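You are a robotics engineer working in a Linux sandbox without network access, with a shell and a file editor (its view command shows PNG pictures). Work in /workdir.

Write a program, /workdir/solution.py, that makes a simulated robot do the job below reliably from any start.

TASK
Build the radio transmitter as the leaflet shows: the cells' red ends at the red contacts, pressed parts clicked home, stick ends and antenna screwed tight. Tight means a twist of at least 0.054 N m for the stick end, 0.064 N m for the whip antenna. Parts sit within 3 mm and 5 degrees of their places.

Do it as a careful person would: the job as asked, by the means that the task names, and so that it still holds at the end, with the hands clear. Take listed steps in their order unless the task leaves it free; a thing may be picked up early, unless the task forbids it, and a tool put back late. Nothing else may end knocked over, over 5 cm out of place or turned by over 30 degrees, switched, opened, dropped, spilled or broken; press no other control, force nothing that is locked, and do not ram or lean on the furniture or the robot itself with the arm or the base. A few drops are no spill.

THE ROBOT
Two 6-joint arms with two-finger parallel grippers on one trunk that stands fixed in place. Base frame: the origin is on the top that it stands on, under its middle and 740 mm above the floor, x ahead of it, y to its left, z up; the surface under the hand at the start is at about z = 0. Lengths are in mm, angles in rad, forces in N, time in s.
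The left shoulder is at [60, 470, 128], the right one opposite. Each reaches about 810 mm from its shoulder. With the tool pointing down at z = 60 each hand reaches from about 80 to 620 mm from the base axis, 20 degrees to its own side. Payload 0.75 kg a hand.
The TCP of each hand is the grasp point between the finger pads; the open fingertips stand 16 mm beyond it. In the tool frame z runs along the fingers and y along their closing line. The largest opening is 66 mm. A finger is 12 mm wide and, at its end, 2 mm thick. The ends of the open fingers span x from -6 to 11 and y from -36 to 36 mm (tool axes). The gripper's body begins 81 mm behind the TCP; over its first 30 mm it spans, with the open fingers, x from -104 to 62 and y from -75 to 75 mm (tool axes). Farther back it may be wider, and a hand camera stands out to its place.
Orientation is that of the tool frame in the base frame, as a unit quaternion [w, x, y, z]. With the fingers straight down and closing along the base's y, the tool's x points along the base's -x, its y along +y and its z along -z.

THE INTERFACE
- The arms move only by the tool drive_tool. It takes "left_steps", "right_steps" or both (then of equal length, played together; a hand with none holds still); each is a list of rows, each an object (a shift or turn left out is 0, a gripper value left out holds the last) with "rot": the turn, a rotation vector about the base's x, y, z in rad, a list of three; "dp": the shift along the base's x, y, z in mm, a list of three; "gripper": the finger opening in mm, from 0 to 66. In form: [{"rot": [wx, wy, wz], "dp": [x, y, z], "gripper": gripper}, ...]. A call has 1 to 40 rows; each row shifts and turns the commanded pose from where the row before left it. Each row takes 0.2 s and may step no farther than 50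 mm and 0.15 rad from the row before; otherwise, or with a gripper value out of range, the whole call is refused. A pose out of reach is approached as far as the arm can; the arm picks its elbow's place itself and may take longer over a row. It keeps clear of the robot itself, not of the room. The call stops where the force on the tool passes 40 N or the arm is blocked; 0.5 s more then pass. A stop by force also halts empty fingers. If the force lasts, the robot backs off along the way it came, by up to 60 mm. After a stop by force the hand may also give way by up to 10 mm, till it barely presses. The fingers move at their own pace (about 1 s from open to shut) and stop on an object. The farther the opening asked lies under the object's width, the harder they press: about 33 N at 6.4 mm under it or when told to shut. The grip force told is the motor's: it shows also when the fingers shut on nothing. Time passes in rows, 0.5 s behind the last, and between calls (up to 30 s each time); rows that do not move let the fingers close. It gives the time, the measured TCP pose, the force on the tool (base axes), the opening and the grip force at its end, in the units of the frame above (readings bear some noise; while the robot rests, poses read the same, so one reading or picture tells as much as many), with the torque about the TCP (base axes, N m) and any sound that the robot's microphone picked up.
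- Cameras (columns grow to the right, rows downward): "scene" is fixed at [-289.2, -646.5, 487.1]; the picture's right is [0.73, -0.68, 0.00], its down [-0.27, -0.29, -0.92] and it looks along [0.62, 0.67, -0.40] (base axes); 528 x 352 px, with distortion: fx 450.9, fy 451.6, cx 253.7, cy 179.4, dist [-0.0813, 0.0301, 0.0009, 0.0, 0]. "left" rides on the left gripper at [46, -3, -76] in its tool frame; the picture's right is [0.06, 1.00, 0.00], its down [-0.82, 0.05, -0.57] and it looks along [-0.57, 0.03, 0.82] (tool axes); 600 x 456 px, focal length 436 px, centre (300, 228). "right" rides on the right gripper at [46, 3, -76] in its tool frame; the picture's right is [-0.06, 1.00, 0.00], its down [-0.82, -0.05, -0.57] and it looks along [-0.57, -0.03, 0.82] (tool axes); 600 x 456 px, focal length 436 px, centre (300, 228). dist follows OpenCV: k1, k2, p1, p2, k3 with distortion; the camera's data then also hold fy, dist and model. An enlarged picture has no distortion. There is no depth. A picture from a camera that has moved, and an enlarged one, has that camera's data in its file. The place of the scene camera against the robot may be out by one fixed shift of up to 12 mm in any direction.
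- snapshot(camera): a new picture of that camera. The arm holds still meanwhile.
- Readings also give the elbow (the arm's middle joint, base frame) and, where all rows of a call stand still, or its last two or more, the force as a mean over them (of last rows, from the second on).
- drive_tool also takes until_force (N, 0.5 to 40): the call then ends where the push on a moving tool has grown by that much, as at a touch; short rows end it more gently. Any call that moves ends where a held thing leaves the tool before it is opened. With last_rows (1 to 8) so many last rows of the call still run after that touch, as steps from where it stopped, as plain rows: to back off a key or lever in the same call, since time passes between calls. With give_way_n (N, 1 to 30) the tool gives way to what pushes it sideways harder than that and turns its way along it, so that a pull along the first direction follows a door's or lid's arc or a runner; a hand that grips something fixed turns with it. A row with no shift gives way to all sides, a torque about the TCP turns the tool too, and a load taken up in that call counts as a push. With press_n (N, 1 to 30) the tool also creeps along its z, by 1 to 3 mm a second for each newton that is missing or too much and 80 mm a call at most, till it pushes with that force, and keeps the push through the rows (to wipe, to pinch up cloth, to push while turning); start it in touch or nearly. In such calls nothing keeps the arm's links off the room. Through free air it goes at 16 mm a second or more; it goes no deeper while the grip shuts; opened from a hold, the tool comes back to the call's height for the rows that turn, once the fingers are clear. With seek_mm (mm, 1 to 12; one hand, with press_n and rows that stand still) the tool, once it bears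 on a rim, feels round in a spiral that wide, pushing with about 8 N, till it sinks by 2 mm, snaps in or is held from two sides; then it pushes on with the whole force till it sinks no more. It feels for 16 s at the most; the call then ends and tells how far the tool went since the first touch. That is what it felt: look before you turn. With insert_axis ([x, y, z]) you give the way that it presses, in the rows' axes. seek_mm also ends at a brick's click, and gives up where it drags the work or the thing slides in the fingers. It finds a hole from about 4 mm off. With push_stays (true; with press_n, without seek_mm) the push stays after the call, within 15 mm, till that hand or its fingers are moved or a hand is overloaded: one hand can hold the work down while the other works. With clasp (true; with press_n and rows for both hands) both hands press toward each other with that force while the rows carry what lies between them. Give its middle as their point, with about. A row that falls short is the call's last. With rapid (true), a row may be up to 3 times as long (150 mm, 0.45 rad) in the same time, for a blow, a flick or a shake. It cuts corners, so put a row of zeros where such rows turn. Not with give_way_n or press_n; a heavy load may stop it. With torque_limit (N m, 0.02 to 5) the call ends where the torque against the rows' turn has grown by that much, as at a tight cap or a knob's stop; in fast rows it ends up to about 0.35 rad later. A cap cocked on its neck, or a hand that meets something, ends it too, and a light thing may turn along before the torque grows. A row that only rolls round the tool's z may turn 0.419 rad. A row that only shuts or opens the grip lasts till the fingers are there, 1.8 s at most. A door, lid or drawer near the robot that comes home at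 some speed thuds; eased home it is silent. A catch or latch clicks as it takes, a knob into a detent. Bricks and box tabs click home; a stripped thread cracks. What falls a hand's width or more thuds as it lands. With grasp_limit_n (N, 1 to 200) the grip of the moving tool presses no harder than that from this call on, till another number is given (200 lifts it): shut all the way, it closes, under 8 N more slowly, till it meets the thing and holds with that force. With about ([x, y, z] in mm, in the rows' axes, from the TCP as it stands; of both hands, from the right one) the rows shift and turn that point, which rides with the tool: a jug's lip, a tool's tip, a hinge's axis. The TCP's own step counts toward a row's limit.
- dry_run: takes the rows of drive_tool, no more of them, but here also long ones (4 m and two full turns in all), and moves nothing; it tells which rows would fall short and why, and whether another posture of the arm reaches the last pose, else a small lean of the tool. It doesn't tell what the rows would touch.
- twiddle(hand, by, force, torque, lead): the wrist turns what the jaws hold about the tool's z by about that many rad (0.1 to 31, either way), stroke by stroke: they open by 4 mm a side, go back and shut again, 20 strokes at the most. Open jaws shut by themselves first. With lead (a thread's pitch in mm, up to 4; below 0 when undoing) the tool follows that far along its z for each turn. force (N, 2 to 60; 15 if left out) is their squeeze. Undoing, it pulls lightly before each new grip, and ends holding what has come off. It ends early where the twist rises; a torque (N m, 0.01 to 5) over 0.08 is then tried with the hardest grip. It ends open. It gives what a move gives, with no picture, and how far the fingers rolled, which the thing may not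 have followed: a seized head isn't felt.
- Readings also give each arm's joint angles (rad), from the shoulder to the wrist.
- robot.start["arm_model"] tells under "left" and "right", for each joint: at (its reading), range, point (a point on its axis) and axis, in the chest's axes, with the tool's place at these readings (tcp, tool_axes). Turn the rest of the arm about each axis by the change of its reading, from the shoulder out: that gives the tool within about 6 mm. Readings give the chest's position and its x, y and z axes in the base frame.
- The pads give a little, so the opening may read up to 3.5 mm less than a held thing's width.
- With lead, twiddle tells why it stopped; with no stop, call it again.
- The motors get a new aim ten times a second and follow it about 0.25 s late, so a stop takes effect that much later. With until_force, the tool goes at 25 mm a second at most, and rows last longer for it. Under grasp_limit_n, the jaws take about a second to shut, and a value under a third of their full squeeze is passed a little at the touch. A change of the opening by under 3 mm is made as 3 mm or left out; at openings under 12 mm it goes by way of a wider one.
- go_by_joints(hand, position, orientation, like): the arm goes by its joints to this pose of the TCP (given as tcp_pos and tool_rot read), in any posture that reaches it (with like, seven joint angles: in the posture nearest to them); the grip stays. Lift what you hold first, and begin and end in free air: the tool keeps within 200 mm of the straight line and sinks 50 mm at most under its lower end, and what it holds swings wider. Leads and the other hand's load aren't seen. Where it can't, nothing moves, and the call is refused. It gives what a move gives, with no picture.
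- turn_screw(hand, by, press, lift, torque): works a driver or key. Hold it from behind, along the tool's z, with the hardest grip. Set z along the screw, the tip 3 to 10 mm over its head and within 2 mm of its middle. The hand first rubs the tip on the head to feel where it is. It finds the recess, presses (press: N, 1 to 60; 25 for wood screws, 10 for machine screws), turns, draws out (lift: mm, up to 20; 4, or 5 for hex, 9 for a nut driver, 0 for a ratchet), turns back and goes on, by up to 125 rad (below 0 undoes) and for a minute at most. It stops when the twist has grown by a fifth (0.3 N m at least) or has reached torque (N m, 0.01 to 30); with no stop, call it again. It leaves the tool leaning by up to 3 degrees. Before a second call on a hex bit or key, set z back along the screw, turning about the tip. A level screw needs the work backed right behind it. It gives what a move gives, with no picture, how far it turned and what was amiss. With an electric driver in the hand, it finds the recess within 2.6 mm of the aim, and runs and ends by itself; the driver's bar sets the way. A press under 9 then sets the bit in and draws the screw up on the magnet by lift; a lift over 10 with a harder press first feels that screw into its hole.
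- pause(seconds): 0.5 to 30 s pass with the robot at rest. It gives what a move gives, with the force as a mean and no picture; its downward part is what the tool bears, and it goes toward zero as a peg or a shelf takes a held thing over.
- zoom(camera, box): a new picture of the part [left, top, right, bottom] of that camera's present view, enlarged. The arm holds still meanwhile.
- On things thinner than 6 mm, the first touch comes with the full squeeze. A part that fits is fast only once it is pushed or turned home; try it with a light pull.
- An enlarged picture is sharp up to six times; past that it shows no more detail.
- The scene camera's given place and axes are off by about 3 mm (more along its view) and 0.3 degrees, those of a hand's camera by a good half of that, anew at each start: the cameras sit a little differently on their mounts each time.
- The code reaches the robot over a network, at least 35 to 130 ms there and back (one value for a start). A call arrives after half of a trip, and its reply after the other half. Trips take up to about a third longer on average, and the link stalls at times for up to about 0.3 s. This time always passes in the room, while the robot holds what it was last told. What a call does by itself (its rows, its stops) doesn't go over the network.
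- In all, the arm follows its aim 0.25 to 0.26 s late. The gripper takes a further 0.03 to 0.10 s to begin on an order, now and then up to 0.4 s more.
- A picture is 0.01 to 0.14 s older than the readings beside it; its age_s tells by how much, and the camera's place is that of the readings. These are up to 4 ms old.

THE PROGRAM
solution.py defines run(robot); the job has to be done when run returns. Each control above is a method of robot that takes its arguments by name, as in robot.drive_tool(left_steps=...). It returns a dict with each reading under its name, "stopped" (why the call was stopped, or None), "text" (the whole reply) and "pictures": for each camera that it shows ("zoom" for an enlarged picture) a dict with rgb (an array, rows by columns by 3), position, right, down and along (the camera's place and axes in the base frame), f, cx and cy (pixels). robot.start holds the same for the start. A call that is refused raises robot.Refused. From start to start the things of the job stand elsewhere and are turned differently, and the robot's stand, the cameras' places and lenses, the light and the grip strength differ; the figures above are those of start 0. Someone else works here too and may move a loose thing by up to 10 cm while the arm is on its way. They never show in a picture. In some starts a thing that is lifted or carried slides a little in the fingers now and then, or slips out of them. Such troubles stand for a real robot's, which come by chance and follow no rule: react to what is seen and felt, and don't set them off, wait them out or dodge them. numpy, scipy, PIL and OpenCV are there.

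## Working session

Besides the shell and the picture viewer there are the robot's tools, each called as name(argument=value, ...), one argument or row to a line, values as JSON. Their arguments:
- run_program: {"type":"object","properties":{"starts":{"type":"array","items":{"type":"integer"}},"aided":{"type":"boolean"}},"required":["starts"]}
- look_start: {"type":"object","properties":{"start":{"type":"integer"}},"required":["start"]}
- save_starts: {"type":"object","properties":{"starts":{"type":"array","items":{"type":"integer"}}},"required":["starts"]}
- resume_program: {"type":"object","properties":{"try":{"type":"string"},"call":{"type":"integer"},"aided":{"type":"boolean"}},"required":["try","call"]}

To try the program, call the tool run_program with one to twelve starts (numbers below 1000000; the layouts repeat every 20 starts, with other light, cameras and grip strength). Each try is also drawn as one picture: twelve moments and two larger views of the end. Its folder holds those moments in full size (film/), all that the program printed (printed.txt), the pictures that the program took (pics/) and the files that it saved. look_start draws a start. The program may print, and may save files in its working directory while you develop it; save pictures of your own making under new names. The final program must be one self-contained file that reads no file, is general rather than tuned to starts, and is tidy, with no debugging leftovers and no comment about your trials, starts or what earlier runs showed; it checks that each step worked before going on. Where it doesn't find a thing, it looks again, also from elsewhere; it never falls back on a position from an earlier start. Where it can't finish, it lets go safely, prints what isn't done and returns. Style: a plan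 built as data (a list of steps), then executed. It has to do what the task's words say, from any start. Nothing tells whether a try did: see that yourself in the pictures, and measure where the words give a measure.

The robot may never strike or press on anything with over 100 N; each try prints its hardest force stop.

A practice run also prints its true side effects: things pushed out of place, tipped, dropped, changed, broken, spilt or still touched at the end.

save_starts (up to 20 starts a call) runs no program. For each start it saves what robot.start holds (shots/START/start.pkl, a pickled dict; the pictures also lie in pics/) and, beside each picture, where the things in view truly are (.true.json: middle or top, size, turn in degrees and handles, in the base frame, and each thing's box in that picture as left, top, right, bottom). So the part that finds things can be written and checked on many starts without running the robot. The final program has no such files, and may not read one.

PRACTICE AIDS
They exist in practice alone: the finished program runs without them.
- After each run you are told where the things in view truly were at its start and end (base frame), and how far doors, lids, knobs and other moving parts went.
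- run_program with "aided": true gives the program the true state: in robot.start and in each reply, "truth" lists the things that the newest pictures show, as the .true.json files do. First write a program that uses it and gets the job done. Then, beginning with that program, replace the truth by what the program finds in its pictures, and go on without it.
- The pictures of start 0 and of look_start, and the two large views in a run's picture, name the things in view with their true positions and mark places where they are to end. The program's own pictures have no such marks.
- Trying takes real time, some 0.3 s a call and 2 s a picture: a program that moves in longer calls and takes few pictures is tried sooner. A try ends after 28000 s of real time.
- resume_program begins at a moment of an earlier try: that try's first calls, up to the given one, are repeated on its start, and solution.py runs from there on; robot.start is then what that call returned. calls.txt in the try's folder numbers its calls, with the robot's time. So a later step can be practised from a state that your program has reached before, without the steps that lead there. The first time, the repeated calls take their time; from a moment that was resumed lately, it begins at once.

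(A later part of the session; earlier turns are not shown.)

```bash
cd /workdir/dev; python3 final.py /tmp/final.py && cp /tmp/final.py /workdir/solution.py; wc -l /workdir/solution.py; ls /workdir/runs | tail -8; wc -l /workdir/dev/*.py | tail -40
```

```text
unused local spots score
undefined set()
line 1091 122 RED, BLUE = (Kind(paint + " gimbal", gimbal_shape(paint), "right", math.pi / 2, [((0, 0, 11.5), 45.8, ALONG + ACROSS)], 8)
2013 lines
2013 /workdir/solution.py
055_start109
055_start110
055_start111
055_start112
055_start113
055_start121
056_start105
057_start105
    21 /workdir/dev/k1.py
    35 /workdir/dev/k2.py
    29 /workdir/dev/k3.py
    34 /workdir/dev/k4.py
    11 /workdir/dev/k5.py
    22 /workdir/dev/k6.py
     8 /workdir/dev/k7.py
    52 /workdir/dev/kin.py
    19 /workdir/dev/kin0.py
    37 /workdir/dev/m_case.py
    11 /workdir/dev/m_case2.py
    19 /workdir/dev/m_finger.py
    14 /workdir/dev/m_finger2.py
    56 /workdir/dev/m_parts.py
   148 /workdir/dev/parts.py
     7 /workdir/dev/plot.py
     1 /workdir/dev/resume.py
    73 /workdir/dev/shapes.py
     7 /workdir/dev/sheet.py
     6 /workdir/dev/t2.py
    24 /workdir/dev/t3.py
     5 /workdir/dev/t4.py
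    11 /workdir/dev/t5.py
    19 /workdir/dev/t_case.py
    10 /workdir/dev/t_cr.py
    29 /workdir/dev/t_hole.py
    25 /workdir/dev/t_ly.py
     9 /workdir/dev/t_ly2.py
    19 /workdir/dev/t_ly3.py
    26 /workdir/dev/t_mod.py
    13 /workdir/dev/t_parts.py
    26 /workdir/dev/t_scr.py
    19 /workdir/dev/t_stick.py
    17 /workdir/dev/t_stick2.py
    18 /workdir/dev/t_stick3.py
    16 /workdir/dev/t_stick4.py
    18 /workdir/dev/t_stick5.py
    12 /workdir/dev/ut.py
   518 /workdir/dev/work.py
  3279 total
```

```bash
cd /workdir; sed -n 1,420p solution.py
```

```text
"""Builds the radio transmitter.

Shapes of the kit's parts are matched to the hand cameras' pictures. Each arm first calibrates its joints and its camera
on the case. Then the steps of PLAN, at the end of this file, are carried out in their order: a part is found, picked
up, measured between the fingers, brought to its seat, pressed, laid or screwed in, and checked by sound and by sight.
A step that goes wrong is taken up again from what is seen then.
"""
import math
from itertools import pairwise, product

import cv2
import numpy as np
from scipy.spatial import ConvexHull
from scipy.spatial.transform import Rotation


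# ---------------------------------------------------------------- poses

X, Y, Z = np.eye(3)


def rot(vector):
    return Rotation.from_rotvec(np.asarray(vector, float)).as_matrix()


def rotvec(matrix):
    return Rotation.from_matrix(matrix).as_rotvec()


def pose(position=(0, 0, 0), turn=None):
    out = np.eye(4)
    out[:3, 3] = position
    if turn is not None:
        out[:3, :3] = turn
    return out


def flat(x, y, z=0.0, yaw=0.0):
    return pose((x, y, z), rot(Z * yaw))


def raised(t, height):
    return pose(Z * height) @ t


def inv(t):
    return pose(-t[:3, :3].T @ t[:3, 3], t[:3, :3].T)


def apply(t, points):
    return np.asarray(points, float) @ t[:3, :3].T + t[:3, 3]


def nudge(t, step):
    """The pose t shifted by step[:3] and turned by step[3:] about its own origin."""
    return pose(t[:3, 3] + step[:3], rot(step[3:]) @ t[:3, :3])


def offset(a, b):
    """The step that nudges a to b."""
    return np.r_[b[:3, 3] - a[:3, 3], rotvec(b[:3, :3] @ a[:3, :3].T)]


def norm(v):
    return float(np.linalg.norm(v))


def unit(v):
    return np.asarray(v, float) / max(norm(v), 1e-9)


def wrap(angle, period=2 * math.pi):
    return (angle + period / 2) % period - period / 2


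def heading(v):
    return math.atan2(v[1], v[0])


def swing(a, b):
    """The smallest rotation that takes direction a to direction b."""
    axis = np.cross(unit(a), unit(b))
    return rot(unit(axis) * math.atan2(norm(axis), float(unit(a) @ unit(b))))


# ---------------------------------------------------------------- shapes


class Solid:
    """A convex piece of one paint, less its holes. Its outline is what pictures are matched against."""

    def __init__(self, points, paint, holes=()):
        self.points, self.paint, self.holes = np.asarray(points, float), paint, list(holes)
        hull = ConvexHull(self.points)
        normals = hull.equations[:, :3]
        self.planes = np.unique(hull.equations.round(5), axis=0)
        face, corner = np.nonzero(hull.neighbors > np.arange(len(normals))[:, None])
        other = hull.neighbors[face, corner]
        bent = np.einsum("ij,ij->i", normals[face], normals[other]) < 0.99995
        face, corner, other = face[bent], corner[bent], other[bent]
        self.a = self.points[hull.simplices[face, (corner + 1) % 3]]
        self.b = self.points[hull.simplices[face, (corner + 2) % 3]]
        self.sides = normals[face], normals[other]
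        self.centre = (self.points.min(0) + self.points.max(0)) / 2
        self.radius = np.linalg.norm(self.points - self.centre, axis=1).max()

    def moved(self, t):
        return Solid(apply(t, self.points), self.paint, [hole.moved(t) for hole in self.holes])

    def span(self, eye, rays):
        """How far each unit ray from the eye runs till it enters the piece, and till it leaves it."""
        enter, leave = np.full((2, len(rays)), np.inf)
        to = self.centre - eye
        near = np.nonzero(to @ to - (rays @ to) ** 2 < self.radius ** 2)[0]
        if len(near):
            slope = rays[near] @ self.planes[:, :3].T
            t = -(self.planes[:, :3] @ eye + self.planes[:, 3]) / np.where(slope == 0, 1e-12, slope)
            first, last = np.where(slope < 0, t, -np.inf).max(1), np.where(slope < 0, np.inf, t).min(1)
            for hole in self.holes:
                start, end = hole.span(eye, rays[near])
                first = np.where(start < first + 0.01, np.maximum(first, end), first)
            enter[near], leave[near] = np.where((first < last - 0.01) & (first > 0), first, np.inf), last
        return enter, leave

    def edges(self, eye):
        """The edges that may bound the piece as seen from the eye, a point beside each, and which side that is on."""
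        facing = [np.einsum("ij,ij->i", side, eye - self.a) > 0 for side in self.sides]
        yield self.a[facing[0] != facing[1]], self.b[facing[0] != facing[1]], self.centre, 1
        for hole in self.holes:
            mouth = np.einsum("ij,ij->i", *hole.sides) < 0.5
            yield hole.a[mouth], hole.b[mouth], hole.centre, -1

    def distance(self, points):
        """Roughly how far points lie outside the piece."""
        return (points @ self.planes[:, :3].T + self.planes[:, 3]).max(-1)


def slab(x, y, z, paint, corner=0.0, holes=()):
    """A box over the ranges x, y and z, its upright edges rounded by corner."""
    ring = [(cx + corner * math.cos(a), cy + corner * math.sin(a))
            for k, (cx, cy) in enumerate([(x[1] - corner, y[1] - corner), (x[0] + corner, y[1] - corner),
                                          (x[0] + corner, y[0] + corner), (x[1] - corner, y[0] + corner)])
            for a in (k + np.linspace(0, 1, 5 if corner else 1)) * math.pi / 2]
    return Solid([(px, py, pz) for px, py in ring for pz in z], paint, holes)


def lathe(profile, paint, at=(0, 0), sides=32, holes=()):
    """An upright round piece; the profile lists (radius, height)."""
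    angles = np.arange(sides) * 2 * math.pi / sides
    return Solid([(at[0] + r * math.cos(a), at[1] + r * math.sin(a), z) for r, z in profile for a in angles],
                 paint, holes)


def bar(profile, span, paint, place=None):
    """A profile of (x, z) drawn out along y, then placed."""
    points = [(x, y, z) for x, z in profile for y in span]
    return Solid(points if place is None else apply(place, points), paint)


def fence(centre, inner, wall, z, lead, paint):
    """Four walls round a pocket of half sizes inner, their top inner edges bevelled by lead."""
    walls = []
    for k in range(4):
        near, half = inner[k % 2], inner[1 - k % 2] + wall
        profile = [(near, z[0]), (near + wall, z[0]), (near + wall, z[1]), (near + lead[0], z[1]),
                   (near, z[1] - lead[1])]
        walls.append(bar(profile, (-half, half), paint, flat(*centre, 0, k * math.pi / 2)))
    return walls


def cloud(solids):
    """Points along the edges of a shape, about 1.5 mm apart."""
    points = np.vstack([np.linspace(a, b, int(norm(b - a) / 1.5) + 2) for s in solids for a, b in zip(s.a, s.b)])
    return points[np.unique((points / 1.2).round(), axis=0, return_index=True)[1]]


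# ---------------------------------------------------------------- the arms' geometry

SHOULDER = {"left": np.array([60.0, 470.0, 128.0]), "right": np.array([60.0, -470.0, 128.0])}
UPPER_ARM, FOREARM, HAND = np.array([60.0, 0.0, 300.0]), 300.0, 199.7
LIMITS = np.array([[-1.335, -1.7, 0.42, -3.0, 0.12, -3.05], [1.335, 1.17, 3.05, 3.0, 2.15, 3.05]])
TOOL = rot(Y * math.pi / 2)


def chain(side, q):
    """The tool's pose, and each joint's axis and a point on it."""
    turn, point = np.eye(3), SHOULDER[side]
    axes, points = [], []
    for axis, angle, link in zip((Z, Y, Y, X, Y, X), q - (0, 0, math.pi / 2, 0, 0, 0),
                                 (0 * X, UPPER_ARM, FOREARM * X, 0 * X, 0 * X, HAND * X)):
        axes.append(turn @ axis)
        points.append(point)
        i, j = (1, 2) if axis is X else (2, 0) if axis is Y else (0, 1)
        step = np.eye(3)
        step[i, i] = step[j, j] = math.cos(angle)
        step[j, i], step[i, j] = math.sin(angle), -math.sin(angle)
        turn = turn @ step
        point = point + turn @ link
    return pose(point, turn @ TOOL), np.array(axes), np.array(points)


def forward(side, q):
    return chain(side, q)[0]


def jacobian(side, q):
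    tool, axes, points = chain(side, q)
    return np.c_[np.cross(axes, tool[:3, 3] - points), axes].T


def backward(side, tool):
    """Joint angles for a tool pose; beyond the reach the arm comes out straight."""
    wrist = tool[:3, 3] - HAND * tool[:3, 2] - SHOULDER[side]
    waist, span, upper = heading(wrist), norm(wrist), norm(UPPER_ARM)
    crank = math.atan2(UPPER_ARM[0], UPPER_ARM[2])
    bend = math.acos(np.clip((span ** 2 - upper ** 2 - FOREARM ** 2) / (2 * upper * FOREARM), -1, 1))
    lift = math.atan2(norm(wrist[:2]), wrist[2]) - crank \
        - math.atan2(FOREARM * math.sin(bend), upper + FOREARM * math.cos(bend))
    m = (rot(Z * waist) @ rot(Y * (lift + bend + crank - math.pi / 2))).T @ tool[:3, :3] @ TOOL.T
    return np.array([waist, lift, bend + crank, math.atan2(m[1, 0], -m[2, 0]),
                     math.acos(np.clip(m[0, 0], -1, 1)), math.atan2(m[0, 1], m[0, 2])])


def grip_turn(azimuth, lean=0.0):
    """A tool pointing down, its camera toward azimuth; lean swings the fingertips to the camera's side."""
    return rot(Z * (azimuth - math.pi)) @ rot(Y * lean) @ np.diag([-1.0, 1.0, -1.0])


# ---------------------------------------------------------------- matching shapes to pictures

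HUES = {"red": (1, -.6, -.4), "blue": (-.7, -.3, 1), "green": (-.6, 1, -.4), "yellow": (.55, .45, -1),
        "orange": (1, -.1, -.9)}


def blur(image, sigma):
    return cv2.GaussianBlur(np.float32(image), (0, 0), sigma)


def tone(paint, rgb):
    """How much colours look like a paint; only differences of it mean anything."""
    light = rgb.mean(-1) + 12
    if paint in HUES:
        return np.clip(rgb @ np.array(HUES[paint], np.float32) / light, -0.2, 1.0)
    return {"black": -0.6, "white": 0.6}.get(paint, 0.0) * np.log(light)


class Picture:
    def __init__(self, data):
        self.raw = data["rgb"].astype(np.float32)
        self.rgb = blur(self.raw, 0.8)
        self.f, self.middle = data["f"], np.array([data["cx"], data["cy"]])
        self.size = np.array(self.rgb.shape[1::-1])

    def project(self, points):
        """Pixels of points given in the camera's frame."""
        return self.f * points[..., :2] / np.maximum(points[..., 2:], 1.0) + self.middle

    def rays(self, pixels):
        pixels = np.asarray(pixels, float)
        rays = np.concatenate([(pixels - self.middle) / self.f, np.ones(pixels.shape[:-1] + (1,))], -1)
        return rays / np.linalg.norm(rays, axis=-1, keepdims=True)

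    def colours(self, pixels, layer=None):
        return cv2.remap(self.rgb if layer is None else layer, np.float32(pixels - 0.5), None, cv2.INTER_LINEAR,
                         borderMode=cv2.BORDER_REPLICATE)

    def creases(self):
        """1 where the picture has a sharp edge, else 0; soft shadows don't count."""
        light, scale = np.log(self.raw + 25), 0.55 + self.f / 1500
        ripple = blur(np.abs(blur(light, scale) - blur(light, 2 * scale)).max(-1), scale)
        return np.float32(ripple > 0.008 + 2.2 * np.median(ripple))


def first_hits(solids, at, rays):
    """Index and distance of the piece that each camera ray meets first (-1: none)."""
    eye = inv(at)[:3, 3]
    depths = np.array([s.span(eye, rays @ at[:3, :3])[0] for s in solids])
    return np.where(np.isfinite(depths.min(0)), depths.argmin(0), -1), depths.min(0)


def outline(solids, at, picture, blinds=(), spacing=7.0):
    """Visible outline points of a shape posed at `at` in the camera's frame.

    Gives the points, their outward directions in the picture, and the paints inside and outside.
    blinds lists (solids, pose) of other things that may stand in the way.
    """
    eye = inv(at)[:3, 3]
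    points, normals, owners = [], [], []
    for k, (a, b, beside, side) in ((k, e) for k, s in enumerate(solids) if s.paint != "blind" for e in s.edges(eye)):
        pa, pb = picture.project(apply(at, a)), picture.project(apply(at, b))
        length = np.minimum(np.linalg.norm(pb - pa, axis=1), 4000) + 1e-6
        ends = np.cumsum(length)
        along = np.arange(spacing / 2, length.sum(), spacing)
        e = np.searchsorted(ends, along)
        share = ((along - ends[e]) / length[e] + 1)[:, None]
        normal = (pb - pa)[e][:, ::-1] * (1, -1)
        normal /= np.linalg.norm(normal, axis=1, keepdims=True) + 1e-9
        outward = side * np.einsum("ij,ij->i", normal, pa[e] - picture.project(apply(at, beside)))
        points.append(a[e] + (b - a)[e] * share)
        normals.append(normal * np.sign(outward)[:, None])
        owners.append(np.full(len(e), k))
    points, normals, owners = map(np.concatenate, (points, normals, owners))
    seen = apply(at, points)
    pixels = picture.project(seen)
    keep = (seen[:, 2] > 20) & np.all((pixels > 6) & (pixels < picture.size - 6), axis=1)
    points, normals, owners, pixels, seen = (v[keep] for v in (points, normals, owners, pixels, seen))
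    far = np.linalg.norm(seen, axis=1)
    rays = picture.rays(pixels[None] + np.array([-0.3, 0.3, -2.0, 2.0])[:, None, None] * normals).reshape(-1, 3)
    hits = first_hits(solids, at, rays)[0].reshape(4, -1)
    paints = np.array([s.paint for s in solids] + ["none"])[hits]
    sliver = (paints[1] != paints[3]) & (paints[0] != "orange")  # the module's edge stands out even beside a sliver
    keep = (hits[0] == owners) & (paints[0] == paints[2]) & ~sliver
    keep &= (paints[0] != paints[1]) & (paints[1] != "blind")
    for others, where in blinds:
        keep &= np.all(first_hits(others, where, rays[2 * len(far):])[1].reshape(2, -1) > far - 1, axis=0)
    return points[keep], normals[keep], paints[0][keep], paints[1][keep]


def match(picture, pixels, normals, inside, outside, reach):
    """The edge that suits each outline point best within reach: its distance in pixels and its strength."""
    step = max(1.0, reach / 24)
    count = int(reach / step) + 4
    along = np.arange(-count, count + 1) * step
    grid = pixels[:, None] + along[None, :, None] * normals[:, None]
    beside = normals[:, None, ::-1] * (1.2, -1.2)
    colours = (picture.colours(grid) + picture.colours(grid + beside) + picture.colours(grid - beside)) / 3
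    change = np.linalg.norm(colours[:, 2:] - colours[:, :-2], axis=2)
    before, here, after = change[:, :-2], change[:, 1:-1], change[:, 2:]
    strength = np.zeros_like(here)
    for paints in set(zip(inside, outside)):
        rows = (inside == paints[0]) & (outside == paints[1])
        near, far = (paint.split()[0] for paint in paints)
        tones = tone(near, colours[rows]) - tone(far, colours[rows])
        light = tone("white", colours[rows])
        either_way = 2 if near in (far, "steel") else 0.5 if far == "steel" else 0
        strength[rows] = tones[:, :-4] - tones[:, 4:] + either_way * np.abs(light[:, :-4] - light[:, 4:])
    strength = np.where((here >= before) & (here > after) & (here > 3), np.clip(strength, 0, 0.8), 0)
    best = (np.sqrt(strength) * np.exp(-(along[2:-2] / reach) ** 2)).argmax(1)
    pick = np.arange(len(best)), best
    bend = np.minimum(before[pick] + after[pick] - 2 * here[pick], -1e-6)
    fine = np.clip(0.5 * (before[pick] - after[pick]) / bend, -0.5, 0.5)
    return along[2:-2][best] + fine * step, strength[pick]


def spread(shift, turn):
    """Weights that hold a pose to within shift (mm) and turn (degrees), each one number or three."""
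    return np.diag(1 / np.r_[np.ones(3) * shift, np.radians(np.ones(3) * turn)] ** 2)


def loosen(weights, shift, turn):
    return np.linalg.inv(np.linalg.inv(weights) + np.linalg.inv(spread(shift, turn)))


def in_axes(weights, t):
    """The same weights, told in the axes that the pose t is given in."""
    axes = np.kron(np.eye(2), t[:3, :3])
    return axes @ weights @ axes.T


class Fit:
    """A shape's pose in the camera's frame, with how much of its outline the pictures bear out."""

    def __init__(self, at, share, count, weights):
        self.at, self.share, self.count, self.weights = at, share, count, weights


def fit_shape(solids, guess, pictures, doubt=4.0, prior=None, blinds=(), spacing=7.0):
    """Moves a shape from the guess till its outline lies on the pictures' edges.

    doubt: how far off the guess may be, in mm. prior: (pose, weights) in the camera's frame.
    """
    at = guess
    anchor, hold = prior or (guess, spread(15, 10))
    share, count, weights = 0.0, 0, hold
    for stage in range(12):
        distance = max(norm(apply(at, solids[0].centre)), 40)
        reaches = [max(2.5, doubt * 0.55 ** stage * p.f / distance) for p in pictures]
        rows = []
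        for picture, reach in zip(pictures, reaches):
            points, normals, inside, outside = outline(solids, at, picture, blinds, spacing * (1 if reach < 6 else 1.5))
            if len(points):
                pixels = picture.project(apply(at, points))
                shift, strength = match(picture, pixels, normals, inside, outside, reach)
                edge = (pixels + shift[:, None] * normals - picture.middle) / picture.f
                rows.append(np.c_[points, normals, edge, np.minimum(strength / 0.3, 1) * (strength > 0.04),
                                  np.tile([picture.f, reach], (len(points), 1))])
        if not rows or sum(map(len, rows)) < 8:
            return Fit(at, 0.0, 0, hold)
        rows = np.vstack(rows)
        points, normals, edge, trust, f, reach = rows[:, :3], rows[:, 3:5], rows[:, 5:7], *rows[:, 7:].T
        for scale in (1.0, 0.6, 0.4, 0.3):
            seen = apply(at, points)
            plane = seen[:, :2] / seen[:, 2:]
            miss = f * np.einsum("ij,ij->i", normals, edge - plane)
            slope = np.c_[normals, -np.einsum("ij,ij->i", normals, plane)] * (f / seen[:, 2])[:, None]
            jacobian = np.c_[slope, np.cross(seen - at[:3, 3], slope)]
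            weight = trust / (1 + (miss / (reach * scale)) ** 2) ** 2 / (0.8 * reach) ** 2
            weights = jacobian.T @ (jacobian * weight[:, None]) + hold
            at = nudge(at, np.linalg.solve(weights, jacobian.T @ (weight * miss) + hold @ offset(at, anchor)))
        good = (trust > 0.15) & (np.abs(miss) < 1.0 + f / 1500)
        share, count = float(good.mean()), int(good.sum())
        if max(reaches) <= 2.5:
            break
    return Fit(at, share, count, weights)


# ---------------------------------------------------------------- the kit's shapes, each about the middle of its foot


def case_floor():
    """What lies inside the open case."""
    solids = [slab((-82, 82), (-60, 60), (3, 6.5), "green"), slab((-10, 10), (25, 33), (6.5, 7), "blind")]
    solids += fence((0, 16), (14.5, 18.5), 2.6, (6.5, 11.5), (1.5, 2.5), "black")
    for side, paint in ((-1, "red"), (1, "blue")):
        solids += fence((50 * side, 20), (23.4, 23.4), 2.7, (6.5, 14.55), (1.5, 2.5), paint)
        for end, contact in ((1, "red"), (-1, "black")):
            solids.append(bar([(33.15, 6.5), (37.6, 6.5), (37.6, 25.5), (36.6, 25.5), (33.15, 23.8)], (-8, 8), contact,
                              flat(42 * side, -38, 0, (1 - end) * math.pi / 2)))
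            x = 42 * side + 22 * end
            solids.append(slab((x - 3, x + 3), (-47.25, -28.75), (6.5, 10.25), "grey"))
```

```bash
cd /workdir; sed -n 420,860p solution.py
```

```text
            solids.append(slab((x - 3, x + 3), (-47.25, -28.75), (6.5, 10.25), "grey"))
            solids += [bar([(9.25, 6.5), (12.5, 6.5), (12.5, 21.8), (11.5, 21.8), (9.25, 18.8)], (-3, 3), "grey",
                           flat(x, -38, 0, k * math.pi / 2)) for k in (-1, 1)]
    return solids


def case_shell():
    """The case's walls and the three posts that stand out of it."""
    solids = [bar([(near - 3, 3), (near, 3), (near, 30), (near - 3, 30)], (8 - half, half - 8), "black",
                  flat(0, 0, 0, k * math.pi / 2)) for k, (near, half) in enumerate([(88, 66), (66, 88)] * 2)]
    for side in (-1, 1):
        solids.append(slab(sorted((88 * side, 94 * side)), (-50, 42), (0, 28), "blind"))
        solids += [slab(sorted((80 * side, 88 * side)), sorted((58 * end, 66 * end)), (0, 30), "blind")
                   for end in (-1, 1)]
        solids += [lathe([(5.5, 6.5), (5.5, 30), (4, 35)], "blind", (74 * side, 54), 12),
                   lathe([(2.76, 30), (2.76, 41.8), (1.76, 42.8)], "steel", (74 * side, 54), 24)]
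    return solids + [lathe([(6, 6.5), (6, 30)], "blind", (0, 54), 12),
                     lathe([(4.77, 30), (4.77, 35.1)], "yellow", (0, 54), 24),
                     lathe([(3.08, 35.1), (3.08, 41.9), (2.08, 42.9)], "yellow", (0, 54), 24)]


def gimbal_shape(paint):
    ring = lathe([(20.2, 20.8), (20.2, 29.6), (19, 30.8)], paint, sides=48,
                 holes=[lathe([(15.95, 20.8), (15.95, 30.8)], paint, sides=48)])
    return [slab((-22.9, 22.9), (-22.9, 22.9), (0, 20.8), "black", 0.6), ring,
            lathe([(13.5, 20.8), (13.5, 28.6), (9.5, 30.8), (4.5, 32.6)], "black"),
            lathe([(4.5, 28), (4.5, 35.6)], "black", sides=16),
            lathe([(2.05, 35.6), (2.05, 43.1), (0.85, 44.3)], "steel", sides=16),
            *(lathe([(1.9, 20), (1.9, 21.5)], "white", (x, y), 16) for x in (-19.2, 19.2) for y in (-19.2, 19.2))]


def plate_shape():
    holes = [lathe([(r, 0), (r, 3.1)], "white", at, 48 if r > 10 else 24)
             for r, at in ((20.9, (-50, 20)), (20.9, (50, 20)), (5.15, (-74, 54)), (5.15, (74, 54)), (5.55, (0, 54)))]
    return [slab((-88, 88), (-66, 66), (0, 3.1), "white", 7.1, holes),
            slab((-12, 12), (-9, 33), (3.1, 16.2), "white", 3), lathe([(6, 15), (6, 16.25)], "black", (0, 20)),
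            *fence((0, -36), (29.5, 15.5), 2.6, (3.1, 6.85), (1.5, 2.5), "black")]


MODULE_SHAPE = [slab((-13.07, 13.07), (-17.05, 17.05), (3.3, 14.5), "orange", 0.5),
                slab((-14.05, 14.05), (-18, 18), (0, 3.3), "blue"),
                *(slab((x - 0.95, x + 0.95), (-15.05, 15.05), (14.5, 17.75), "orange") for x in range(-10, 11, 5))]
SCREEN_SHAPE = [slab((-29, 29), (-14.9, 14.9), (0, 11.5), "black", 0.3),
                slab((-25.15, 25.15), (-11.55, 11.55), (11.5, 11.9), "white")]
CELL_SHAPE = [solid.moved(pose(9 * Z, rot(Y * math.pi / 2))) for solid in (
    lathe([(8.1, -32.4), (8.87, -31.6), (8.87, 22.3)], "green", sides=40),
    lathe([(9, 22.3), (9, 31.4), (8.2, 32.2)], "red", sides=40),
    lathe([(4.1, 32.2), (4.1, 32.5)], "white", sides=24), lathe([(7.2, -32.5), (7.2, -31.4)], "white"))]
KNOB_SHAPE = [lathe([(8.5, 0), (8.5, 13.9)], "yellow", sides=48),
              lathe([(8.1, 13.9), (7.2, 15)], "yellow bevel", sides=48),
              lathe([(7.2, 14.9), (7.2, 15.02)], "yellow top", sides=48)]
STICK_SHAPE = [lathe([(6, 0), (6, 19)], "steel", sides=40), lathe([(5.65, 19), (5, 20)], "steel bevel", sides=40),
               lathe([(5, 19.9), (5, 20.02)], "steel top", sides=40)]
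ANTENNA_SHAPE = [lathe([(7.3, 0), (7.65, 0.6), (7.65, 13.25), (7.3, 13.85)], "yellow", sides=40),
                 lathe([(5.87, 13.85), (4.65, 65.5), (3, 69)], "black")]
FINGER = Solid([(8.1, 0.3, 16), (-2.1, 0.3, 16), (8.1, 1.9, 16), (-2.1, 1.9, 16), (24, 0.3, -60), (-15, 0.3, -60),
                (29, 25, -60), (-15, 25, -60)], "black")
FINGERS = [FINGER, Solid(FINGER.points * (1, -1, 1), "black")]


# ---------------------------------------------------------------- moving and looking

SAG = np.array([0, -15, -8, 0, 0, 0]) * 1e-3  # a resting joint's command minus its angle
PLAY = np.array([2, 9, 5, 2, 2.5, 2.5]) * 1e-3  # how far friction lets the command run ahead of that
STIFFNESS = np.array([70, 265, 235, 30, 50, 10]) * 1e3  # N mm a radian
HAND_CORNERS = np.array([(x, y, z) for x in (-104, 62) for y in (-75, 75) for z in (-81, -130)]
                        + [(x, y, 16) for x in (-3, 9) for y in (-36, 36)], float)
HAND_BALLS = np.array([(0, y, z, radius) for y in (-30, 30) for z, radius in ((-35, 13), (-87, 26), (-165, 64))])


class Trouble(Exception):
    """A step did not go as it should."""


def camera_of(data):
    axes = np.array([data["right"], data["down"], data["along"]]).T
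    return pose(data["position"], Rotation.from_matrix(axes).as_matrix())


def overreach(tool):
    """How far the hand stands out beyond the far edge of the work, where the leaflet leans."""
    x, y, z = apply(tool, np.vstack([HAND_CORNERS, (HAND_CORNERS + HAND_CORNERS[::-1]) / 2])).T
    return max(0.0, float(np.minimum(x - 0.45 * z - 395, 345 - np.abs(y)).max()))


class Arm:
    """One arm with its camera. Poses are true ones: the readings put right by the calibration."""

    def __init__(self, robot, side):
        self.robot, self.side, self.sign = robot, side, 1 if side == "left" else -1
        self.bias, self.way = np.zeros(6), np.zeros(6)  # what the joints' readings lack, and the way each last moved
        self.glide = []  # the upward force that friction feigns while the tool sinks freely
        self.held, self.heard, self.sightings, self.floor = None, [], [], 85.0
        self.lost = {}  # where parts were last known to be before they got loose, by their names
        self.views, self.gone = [], None  # the last survey of its side of the table, and points on what has left since
        self.stale = True
        self.take(robot.start)
        self.read_mount = inv(forward(side, self.read)) @ camera_of(robot.start["pictures"][side])
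        self.mount, self.lens = self.read_mount, Picture(robot.start["pictures"][side])

    def take(self, reply):
        side, sign = self.side, -self.sign
        q = np.array(reply[side + "_joint angles"])[[0, 1, 3, 4, 5, 6]] * (sign, 1, 1, sign, 1, sign)
        miss = np.r_[reply[side + "_tcp_pos"] - forward(side, q)[:3, 3], np.zeros(6)]
        self.read = q + np.linalg.lstsq(np.vstack([jacobian(side, q)[:3], 200 * np.eye(6)]), miss, rcond=None)[0]
        self.width, self.force = reply[side + "_width"], np.array(reply[side + "_contact_force"])
        self.reply = reply
        self.heard += [line[7:] for line in reply["text"].splitlines() if line.startswith("heard: ")]
        return reply

    @property
    def tool(self):
        return forward(self.side, self.read + self.bias)

    @property
    def eye(self):
        return self.tool @ self.mount

    def margin(self, tool):
        """How far a pose is from the joints' limits, in rad, and from the arm's own foot, 200 mm counting as one."""
        q, balls = backward(self.side, tool) - self.bias, apply(tool, HAND_BALLS[:, :3])
        aside = np.linalg.norm(balls[:, :2] - SHOULDER[self.side][:2], axis=1)
        apart = np.hypot(aside, np.maximum(balls[:, 2] - 43, 0)) - HAND_BALLS[:, 3]
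        return float(min((q - LIMITS[0]).min(), (LIMITS[1] - q).min(), (apart.min() - 136) / 200))

    def drive(self, rows, **options):
        reply = self.take(self.robot.drive_tool(**{self.side + "_steps": rows}, **options))
        if self.held and self.width < self.held.width * 0.6 - 1:
            name, self.held = self.held.kind.name, None
            self.lost[name] = self.tool[:3, 3]
            raise Trouble("the %s slipped out of the fingers" % name)
        return reply

    def move(self, goal, pace=45.0, opening=None):
        """One straight move, with each joint's sag and friction allowed for."""
        want = backward(self.side, goal) - self.bias

        def along(start, end, shares):
            """Poses on the straight line, drawn toward the joints' own path as far as the reach asks for it."""
            a, b = forward(self.side, start)[:3, 3], forward(self.side, end)[:3, 3]
            for bow in (0, 0.5, 1):
                path = [forward(self.side, start + t * (end - start)) for t in shares]
                path = [pose(bow * p[:3, 3] + (1 - bow) * (a + t * (b - a)), p[:3, :3]) for t, p in zip(shares, path)]
                waists, _, elbows = np.array([backward(self.side, p)[:3] for p in path]).T
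                if elbows.min() > min(start[2], end[2], LIMITS[0, 2] + 0.1) - 0.02 \
                        and np.abs(waists).max() < max(abs(start[0]), abs(end[0]), LIMITS[1, 0]) + 0.005:
                    break
            return path

        arrival = want - backward(self.side, along(self.read, want, [0.8])[0])
        way = np.where(np.abs(want - self.read) > 6e-4, np.sign(arrival), self.way)
        start, end = self.read + SAG + PLAY * self.way, want + SAG + PLAY * way
        steps = np.array([offset(a, b) for a, b in pairwise(along(start, end, np.linspace(0, 1, 9)))])
        spin = 0.135 if self.held and self.held.kind.radius > 60 else 0.33
        count = int(max(8 * np.linalg.norm(steps[:, :3], axis=1).max() / pace, np.abs(end - start)[:5].max() / 0.17,
                        8 * np.linalg.norm(steps[:, 3:], axis=1).max() / spin)) + 1
        rows = [{"dp": list(step[:3]), "rot": list(step[3:])}
                for step in (offset(a, b) for a, b in pairwise(along(start, end, np.linspace(0, 1, count + 1))))]
        if opening is not None:
            rows[0]["gripper"] = float(opening)
        self.way, rapid = way, any(norm(row["rot"]) > 0.148 for row in rows)
        rows += [{}] * (1 + rapid)
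        for first in range(0, len(rows), 40):
            reply = self.drive(rows[first:first + 40], rapid=rapid)
            if reply["stopped"]:
                break
        return reply

    def shift(self, step, turn=(0, 0, 0), pace=20.0, opening=None, **options):
        """A plain shift of the command, for short ways; the fingers first go to the opening, if one is given."""
        before, height, count = self.read, self.tool[2, 3], int(max(norm(step) / pace, norm(turn) / 0.1)) + 1
        rows = [{"dp": list(np.divide(step, count)), "rot": list(np.divide(turn, count))}] * count
        self.drive(([] if opening is None else [{"gripper": float(min(opening, 66))}]) + rows, **options)
        self.way = np.where(np.abs(self.read - before) > 2e-3, np.sign(self.read - before), self.way)
        if height - self.tool[2, 3] > max(-0.85 * step[2], 4):
            self.glide = self.glide[-6:] + [self.force[2]]

    def load(self):
        """How hard the tool bears on something under it, after a way down."""
        return max(0.0, self.force[2] - np.median(self.glide or [5.0]))

    def lowest(self, tool):
        """How far the hand, with what it holds, reaches below the TCP."""
        points = [HAND_CORNERS] + ([apply(self.held.in_hand, self.held.corners)] if self.held else [])
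        return float(-(np.vstack(points) @ tool[2, :3]).min())

    def travel(self, goal, floor=None, opening=None):
        """Goes to the goal: up, across with the hand above the floor height, and down."""
        here, floor = self.tool, floor or self.floor
        if norm(offset(here, goal)[:2]) > 12 or norm(offset(here, goal)[3:]) > 0.15:
            ends = [pose(Z * max(0.0, floor + self.lowest(t) - t[2, 3])) @ t for t in (here, goal)]
            if ends[0][2, 3] > here[2, 3] + 5:
                self.move(ends[0], pace=25)
            if ends[1][2, 3] > goal[2, 3] + 5:
                self.move(ends[1], opening=opening)
        reply = self.move(goal, pace=30 if self.held else 45, opening=opening)
        if reply["stopped"] or norm(offset(self.tool, goal)[:3]) > 25:
            raise Trouble("the %s hand was held up on its way" % self.side)

    def descend(self, goal, heights, opening=None):
        """Comes down onto the goal by way of these heights, put right at each. False if something is in the way."""
        for k, height in enumerate(heights):
            miss = offset(self.tool, raised(goal, height))
            miss[2] *= not 0 < miss[2] < 3
            turning = k == 0 and miss[2] < -5 and norm(miss[3:]) > 0.008
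            self.shift(miss[:3], miss[3:] * turning, opening=None if k else opening)
            short = self.tool[2, 3] - goal[2, 3] - height
            if self.reply["stopped"] or (short > max(1.8, 3.5 - height) and self.load() > 6.5):
                return False
        return short < 9

    def comfort(self, tool, lift=0.0):
        """How well a pose, and a lift from it, suit the arm: joints off their limits, away from the leaflet, near."""
        if lift:
            return min(self.comfort(tool), self.comfort(raised(tool, lift)))
        margin = self.margin(tool)
        roll = abs(backward(self.side, tool)[5] - self.read[5])
        return min(margin, 0.2) - (margin < 0) - 0.005 * overreach(tool) - 0.008 * roll

    def gaze(self, point, distance, azimuths=np.arange(12) * math.pi / 6, leans=(0.6, 0.45), spare=(0,)):
        """The most comfortable pose in which the camera looks at the point; lean 0.6 looks straight down.

        spare lists by how much the distance may grow where the arm has no room otherwise.
        """
        options = []
        for azimuth, lean, more in product(azimuths, leans, spare):
            turn = grip_turn(azimuth, lean)
            tool = pose(point - turn @ (self.mount[:3, 2] * (distance + more) + self.mount[:3, 3]), turn)
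            score = self.comfort(tool) - 0.001 * more - 0.2 * abs(lean - leans[0]) - (overreach(tool) > 5)
            options.append((score, tool))
        score, tool = max(options, key=lambda o: o[0])
        return tool if score > -0.5 else None

    def give(self):
        """How the soft joints let the tool shift and turn for each newton that pushes it up."""
        slope = jacobian(self.side, self.read)
        return slope @ (slope[2] / STIFFNESS)

    def press(self, level, entered, most):
        """Pushes straight down till something clicks or the load is `most`; lightly while the TCP is more than
        `entered` above its level at the end of the way.

        Under the load the tool would drift and lean, so the command is led against that. The push is taken off
        again. Gives how far above `level` the TCP was under the load.
        """
        give, up = self.give(), np.eye(6)[2]
        softness, drift = give[2], give / give[2] - up
        lag, led, blocked = softness * max(self.load() - 2, 0), 0.0, 0.0
        while not self.clicked() and self.force[2] < 36 and self.tool[2, 3] > level - 4 \
                and lag < softness * (most if self.tool[2, 3] < level + entered else min(most, 8)):
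            height, down = self.tool[2, 3], 1.5 + blocked
            step = -down * up - drift * (lag + blocked * down - led)
            led = lag + blocked * down
            if self.drive([{"dp": list(step[:3]), "rot": list(step[3:])}, {}])["stopped"]:
                return self.tool[2, 3] - level
            blocked = np.clip(1 - (height - self.tool[2, 3]) / down, 0, 1)
            lag = max(0.0, lag + down - (height - self.tool[2, 3]))
        height, step = self.tool[2, 3], lag * up + led * drift
        self.shift(step[:3], step[3:], pace=5)
        return height - level

    def clicked(self):
        return any("snap" in sound or "click" in sound for sound in self.heard)

    def lean(self, force):
        """Bears down with so many newtons more. Gives the turn that the command now has against the tool."""
        step = -self.give() * force
        self.shift(step[:3], step[3:], pace=3)
        return rot(step[3:])

    def twist(self, angle, lead, limit):
        """Turns the held part clockwise about its axis; slowly, if a torque limit is given. True if that stops it."""
        axis = lead @ forward(self.side, self.read + SAG + PLAY * self.way)[:3, 2]
        about = forward(self.side, self.read)[:3, 0] * self.held.in_hand[0, 3]
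        pace, options = (0.14, {"torque_limit": limit}) if limit else (0.28, {"rapid": True})
        count = int(angle / pace) + 1
        rows = [{"rot": list(axis * angle / count)}] * count + [{}] * 2
        stopped = self.drive(rows, about=list(about), **options)["stopped"]
        if stopped and "torque" not in stopped:
            raise Trouble("the %s hand was held up while turning" % self.side)
        return bool(stopped)

    def grip(self, opening, squeeze=200):
        self.drive([{"gripper": float(opening)}, {}], grasp_limit_n=squeeze)

    def let_go(self, opening, lift=35.0):
        self.held = None
        self.shift(lift * Z, pace=10, opening=opening)

    def picture(self, points=None):
        """A picture from the hand's camera, enlarged round the points if they are given."""
        if points is None:
            data = self.robot.snapshot(camera=self.side)["pictures"][self.side]
        else:
            size = self.lens.size
            pixels = np.clip(self.lens.project(apply(inv(self.eye), points)), 0, size)
            half = size / 2 * np.clip((np.ptp(pixels, axis=0) / size).max(), 0.25, 1.0)
            middle = np.clip((pixels.min(0) + pixels.max(0)) / 2, half, size - half)
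            box = [int(round(v)) for v in (*(middle - half), *(middle + half))]
            data = self.robot.zoom(camera=self.side, box=box)["pictures"]["zoom"]
        self.read = backward(self.side, camera_of(data) @ inv(self.read_mount))
        return Picture(data)

    def blinds(self):
        """The fingers, and what they hold, in the camera's frame."""
        tool = inv(self.mount)
        out = [([finger], tool @ flat(0, sign * (self.width / 2 - 1.5), 1.5)) for finger, sign in zip(FINGERS, (1, -1))]
        return out + ([(self.held.solids, tool @ self.held.in_hand)] if self.held else [])

    def calibrate(self):
        """Finds the joints' bias and the camera's mount from the sightings of the case, which lies flat on the table.

        Sightings are kept in one list for each place where the case stood. Gives the last of those places.
        """
        waist = np.eye(6)[0] * self.bias[0]  # one arm alone can't tell its waist's bias
        doubt = np.r_[np.radians([1, 1, 1.2, 3, 3, 3]), [1.5] * 3, [0.005] * 3, 1.0,  # joints, mount, table height
                      [1e3, 1e3, 10] * len(self.sightings)]
        values, columns = np.zeros(len(doubt)), range(13, len(doubt), 3)
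        for k, ((read, found), *_) in zip(columns, self.sightings):
            case = forward(self.side, read + self.bias) @ self.mount @ found.at
            values[k:k + 3] = *case[:2, 3], heading(case[:3, 0])
        for stage in range(6):
            weights, pull = np.diag(doubt ** -2.0), -values * doubt ** -2.0 * (np.arange(len(doubt)) < 13)
            for k, read, found in ((k, *sighting) for k, series in zip(columns, self.sightings) for sighting in series):
                tool, axes, points = chain(self.side, read + waist + values[:6])
                eye = tool @ nudge(self.read_mount, values[6:12])
                case, own = eye @ found.at, tool[:3, :3].T
                slope = np.zeros((6, len(doubt)))
                slope[:, :6] = np.c_[np.cross(axes, case[:3, 3] - points), axes].T
                slope[:3, 6:9] = own.T
                slope[:, 9:12] = np.c_[np.cross(own, case[:3, 3] - eye[:3, 3]), own].T
                slope[[2, 0, 1, 5], [12, k, k + 1, k + 2]] = -1
                miss = offset(case, flat(*values[k:k + 2], values[12], values[k + 2]))
                trust = loosen(in_axes(found.weights, eye), 0.3, 0.12)
                trust /= 1 + max(0.0, miss @ trust @ miss / 20 - 1) * (stage > 2)
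                weights += slope.T @ trust @ slope
                pull += slope.T @ trust @ miss
            values += np.linalg.solve(weights, pull)
        self.bias, self.mount = waist + values[:6], nudge(self.read_mount, values[6:12])
        return flat(*values[-3:-1], values[12], values[-1])


# ---------------------------------------------------------------- finding things


class View:
    """A hand camera's picture, with the place it was taken from and what stands in its way."""

    def __init__(self, arm, points=None):
        self.picture = arm.picture(points)
        self.arm, self.read, self.blinds = arm, arm.read, arm.blinds()

    @property
    def eye(self):
        return forward(self.arm.side, self.read + self.arm.bias) @ self.arm.mount

    def ground(self, height, pitch):
        """A grid on the table under what the picture shows at that height."""
        eye = self.eye
        drop = eye[2, 3] - height
        return ground_grid(eye[:3, 3] + eye[:3, 2] * drop / -eye[2, 2], 300 * drop / self.picture.f, pitch, 3)

    def colours(self, points, layer=None):
        """The colours at points in the room, and whether those are in sight."""
        seen = apply(inv(self.eye), points)
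        pixels = self.picture.project(seen)
        clear = np.all((pixels > 1) & (pixels < self.picture.size - 1), axis=-1) & (seen[..., 2] > 20)
        rays = self.picture.rays(pixels[clear])
        free = np.ones(len(rays), bool)
        for solids, at in self.blinds:
            free &= first_hits(solids, at, rays)[0] < 0
        clear[clear] = free
        return self.picture.colours(pixels, layer), clear

    def fit(self, solids, guess, doubt, hold, spacing=7.0, blinds=()):
        """Fits a shape that the weights `hold` (room axes) tie to the guess."""
        back = inv(self.eye)
        found = fit_shape(solids, back @ guess, [self.picture], doubt, (back @ guess, in_axes(hold, back)),
                          self.blinds + [(others, back @ at) for others, at in blinds], spacing)
        found.place, found.hold = self.eye @ found.at, loosen(in_axes(found.weights, self.eye), 0.4, 0.2)
        return found

    def painted(self, solids, place):
        """Whether the picture has a shape's colours where the shape would be."""
        at = inv(self.eye) @ place
        corners = self.picture.project(apply(at, np.vstack([s.points for s in solids])))
        pixels = np.dstack(np.meshgrid(*np.linspace(corners.min(0), corners.max(0), 40).T)).reshape(-1, 2)
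        hits = first_hits(solids, at, self.picture.rays(pixels))[0]
        paints = np.array([s.paint.split()[0] for s in solids])[hits[hits >= 0]]
        colours = self.picture.colours(pixels[None, hits >= 0])[0]
        hues = {hue: tone(hue, colours) for hue in HUES}
        shares = [np.mean(hues[paint][paints == paint] > 0.3) if paint in HUES
                  else np.mean(np.max(list(hues.values()), axis=0)[paints == paint] < 0.6)
                  for paint in set(paints) if np.mean(paints == paint) > 0.1]
        return min(shares) > 0.3


def ground_grid(centre, half, pitch, z):
    x, y = np.meshgrid(*(c + pitch * np.arange(-int(half / pitch), int(half / pitch) + 1) for c in centre[:2]))
    return np.dstack([x, y, np.full_like(x, z)])


def stencil(solids, rest):
    """A resting shape seen from above, a pixel to the mm: each paint's mask and height, and the shape's surround."""
    corners = apply(rest, np.vstack([s.points for s in solids]))
    grid = ground_grid((0, 0), np.linalg.norm(corners[:, :2], axis=1).max() + 8, 1.0, 0.0)
    rays = grid.reshape(-1, 3) - 5000 * Z
    hits, depths = first_hits(solids, pose(-5000 * Z) @ rest, rays / np.linalg.norm(rays, axis=1, keepdims=True))
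    paints = np.array([s.paint.split()[0] for s in solids] + ["none"])[hits].reshape(grid.shape[:2])
    window = cv2.dilate(np.uint8(paints != "none"), cv2.getStructuringElement(cv2.MORPH_ELLIPSE, (13, 13))) > 0
    masks = {p: paints == p for p in np.unique(paints) if p not in ("none", "blind", "grey")}
    masks = {p: m for p, m in masks.items() if m.sum() > 0.025 * window.sum()}
    return masks, {p: 5000 - float(np.median(depths[m.ravel()])) for p, m in masks.items()}, window


def spots(views, solids, rest, period, count=4):
    """Where a shape lying as `rest` may be in the views: (score, pose), the best first.

    period: the turn after which the shape looks the same, 0 if it is round.
    """
    masks, heights, window = stencil(solids, rest)
    pitch = 3.0 if len(window) > 150 else 1.5
    middle, size = (len(window) - 1) / 2, int(len(window) / pitch) // 2 * 2 + 1
    yaws = np.arange(0, period - 0.01, math.radians(10 if len(window) > 55 else 22.5)) if period else [0.0]
    shares = {p: m.sum() ** 0.5 / sum(other.sum() ** 0.5 for other in masks.values()) for p, m in masks.items()}
    stamps = {}
    for paint, mask in masks.items():
        rim, surround = blur(mask, 1.0) - blur(mask, 2 * pitch), window & ~mask
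        stamps[paint] = blur(mask / mask.sum() - surround / surround.sum(), 1.0), rim / np.abs(rim).sum()
    kernels = []
    for yaw in yaws:
        turn = pitch * rot(-Z * yaw)[:2, :2]
        warp, flags = np.c_[turn, middle - turn @ [size // 2, size // 2]], cv2.WARP_INVERSE_MAP | cv2.INTER_LINEAR
        kernels.append({p: [cv2.warpAffine(s, warp, (size, size), flags=flags) * pitch ** 2 for s in pair]
                        for p, pair in stamps.items()})
    found = []
    for view in views:
        eye = view.eye
        grid = view.ground(min(heights.values()), pitch)
        clear = view.colours(grid + min(heights.values()) * Z)[1]
        if clear.sum() < 100:
```

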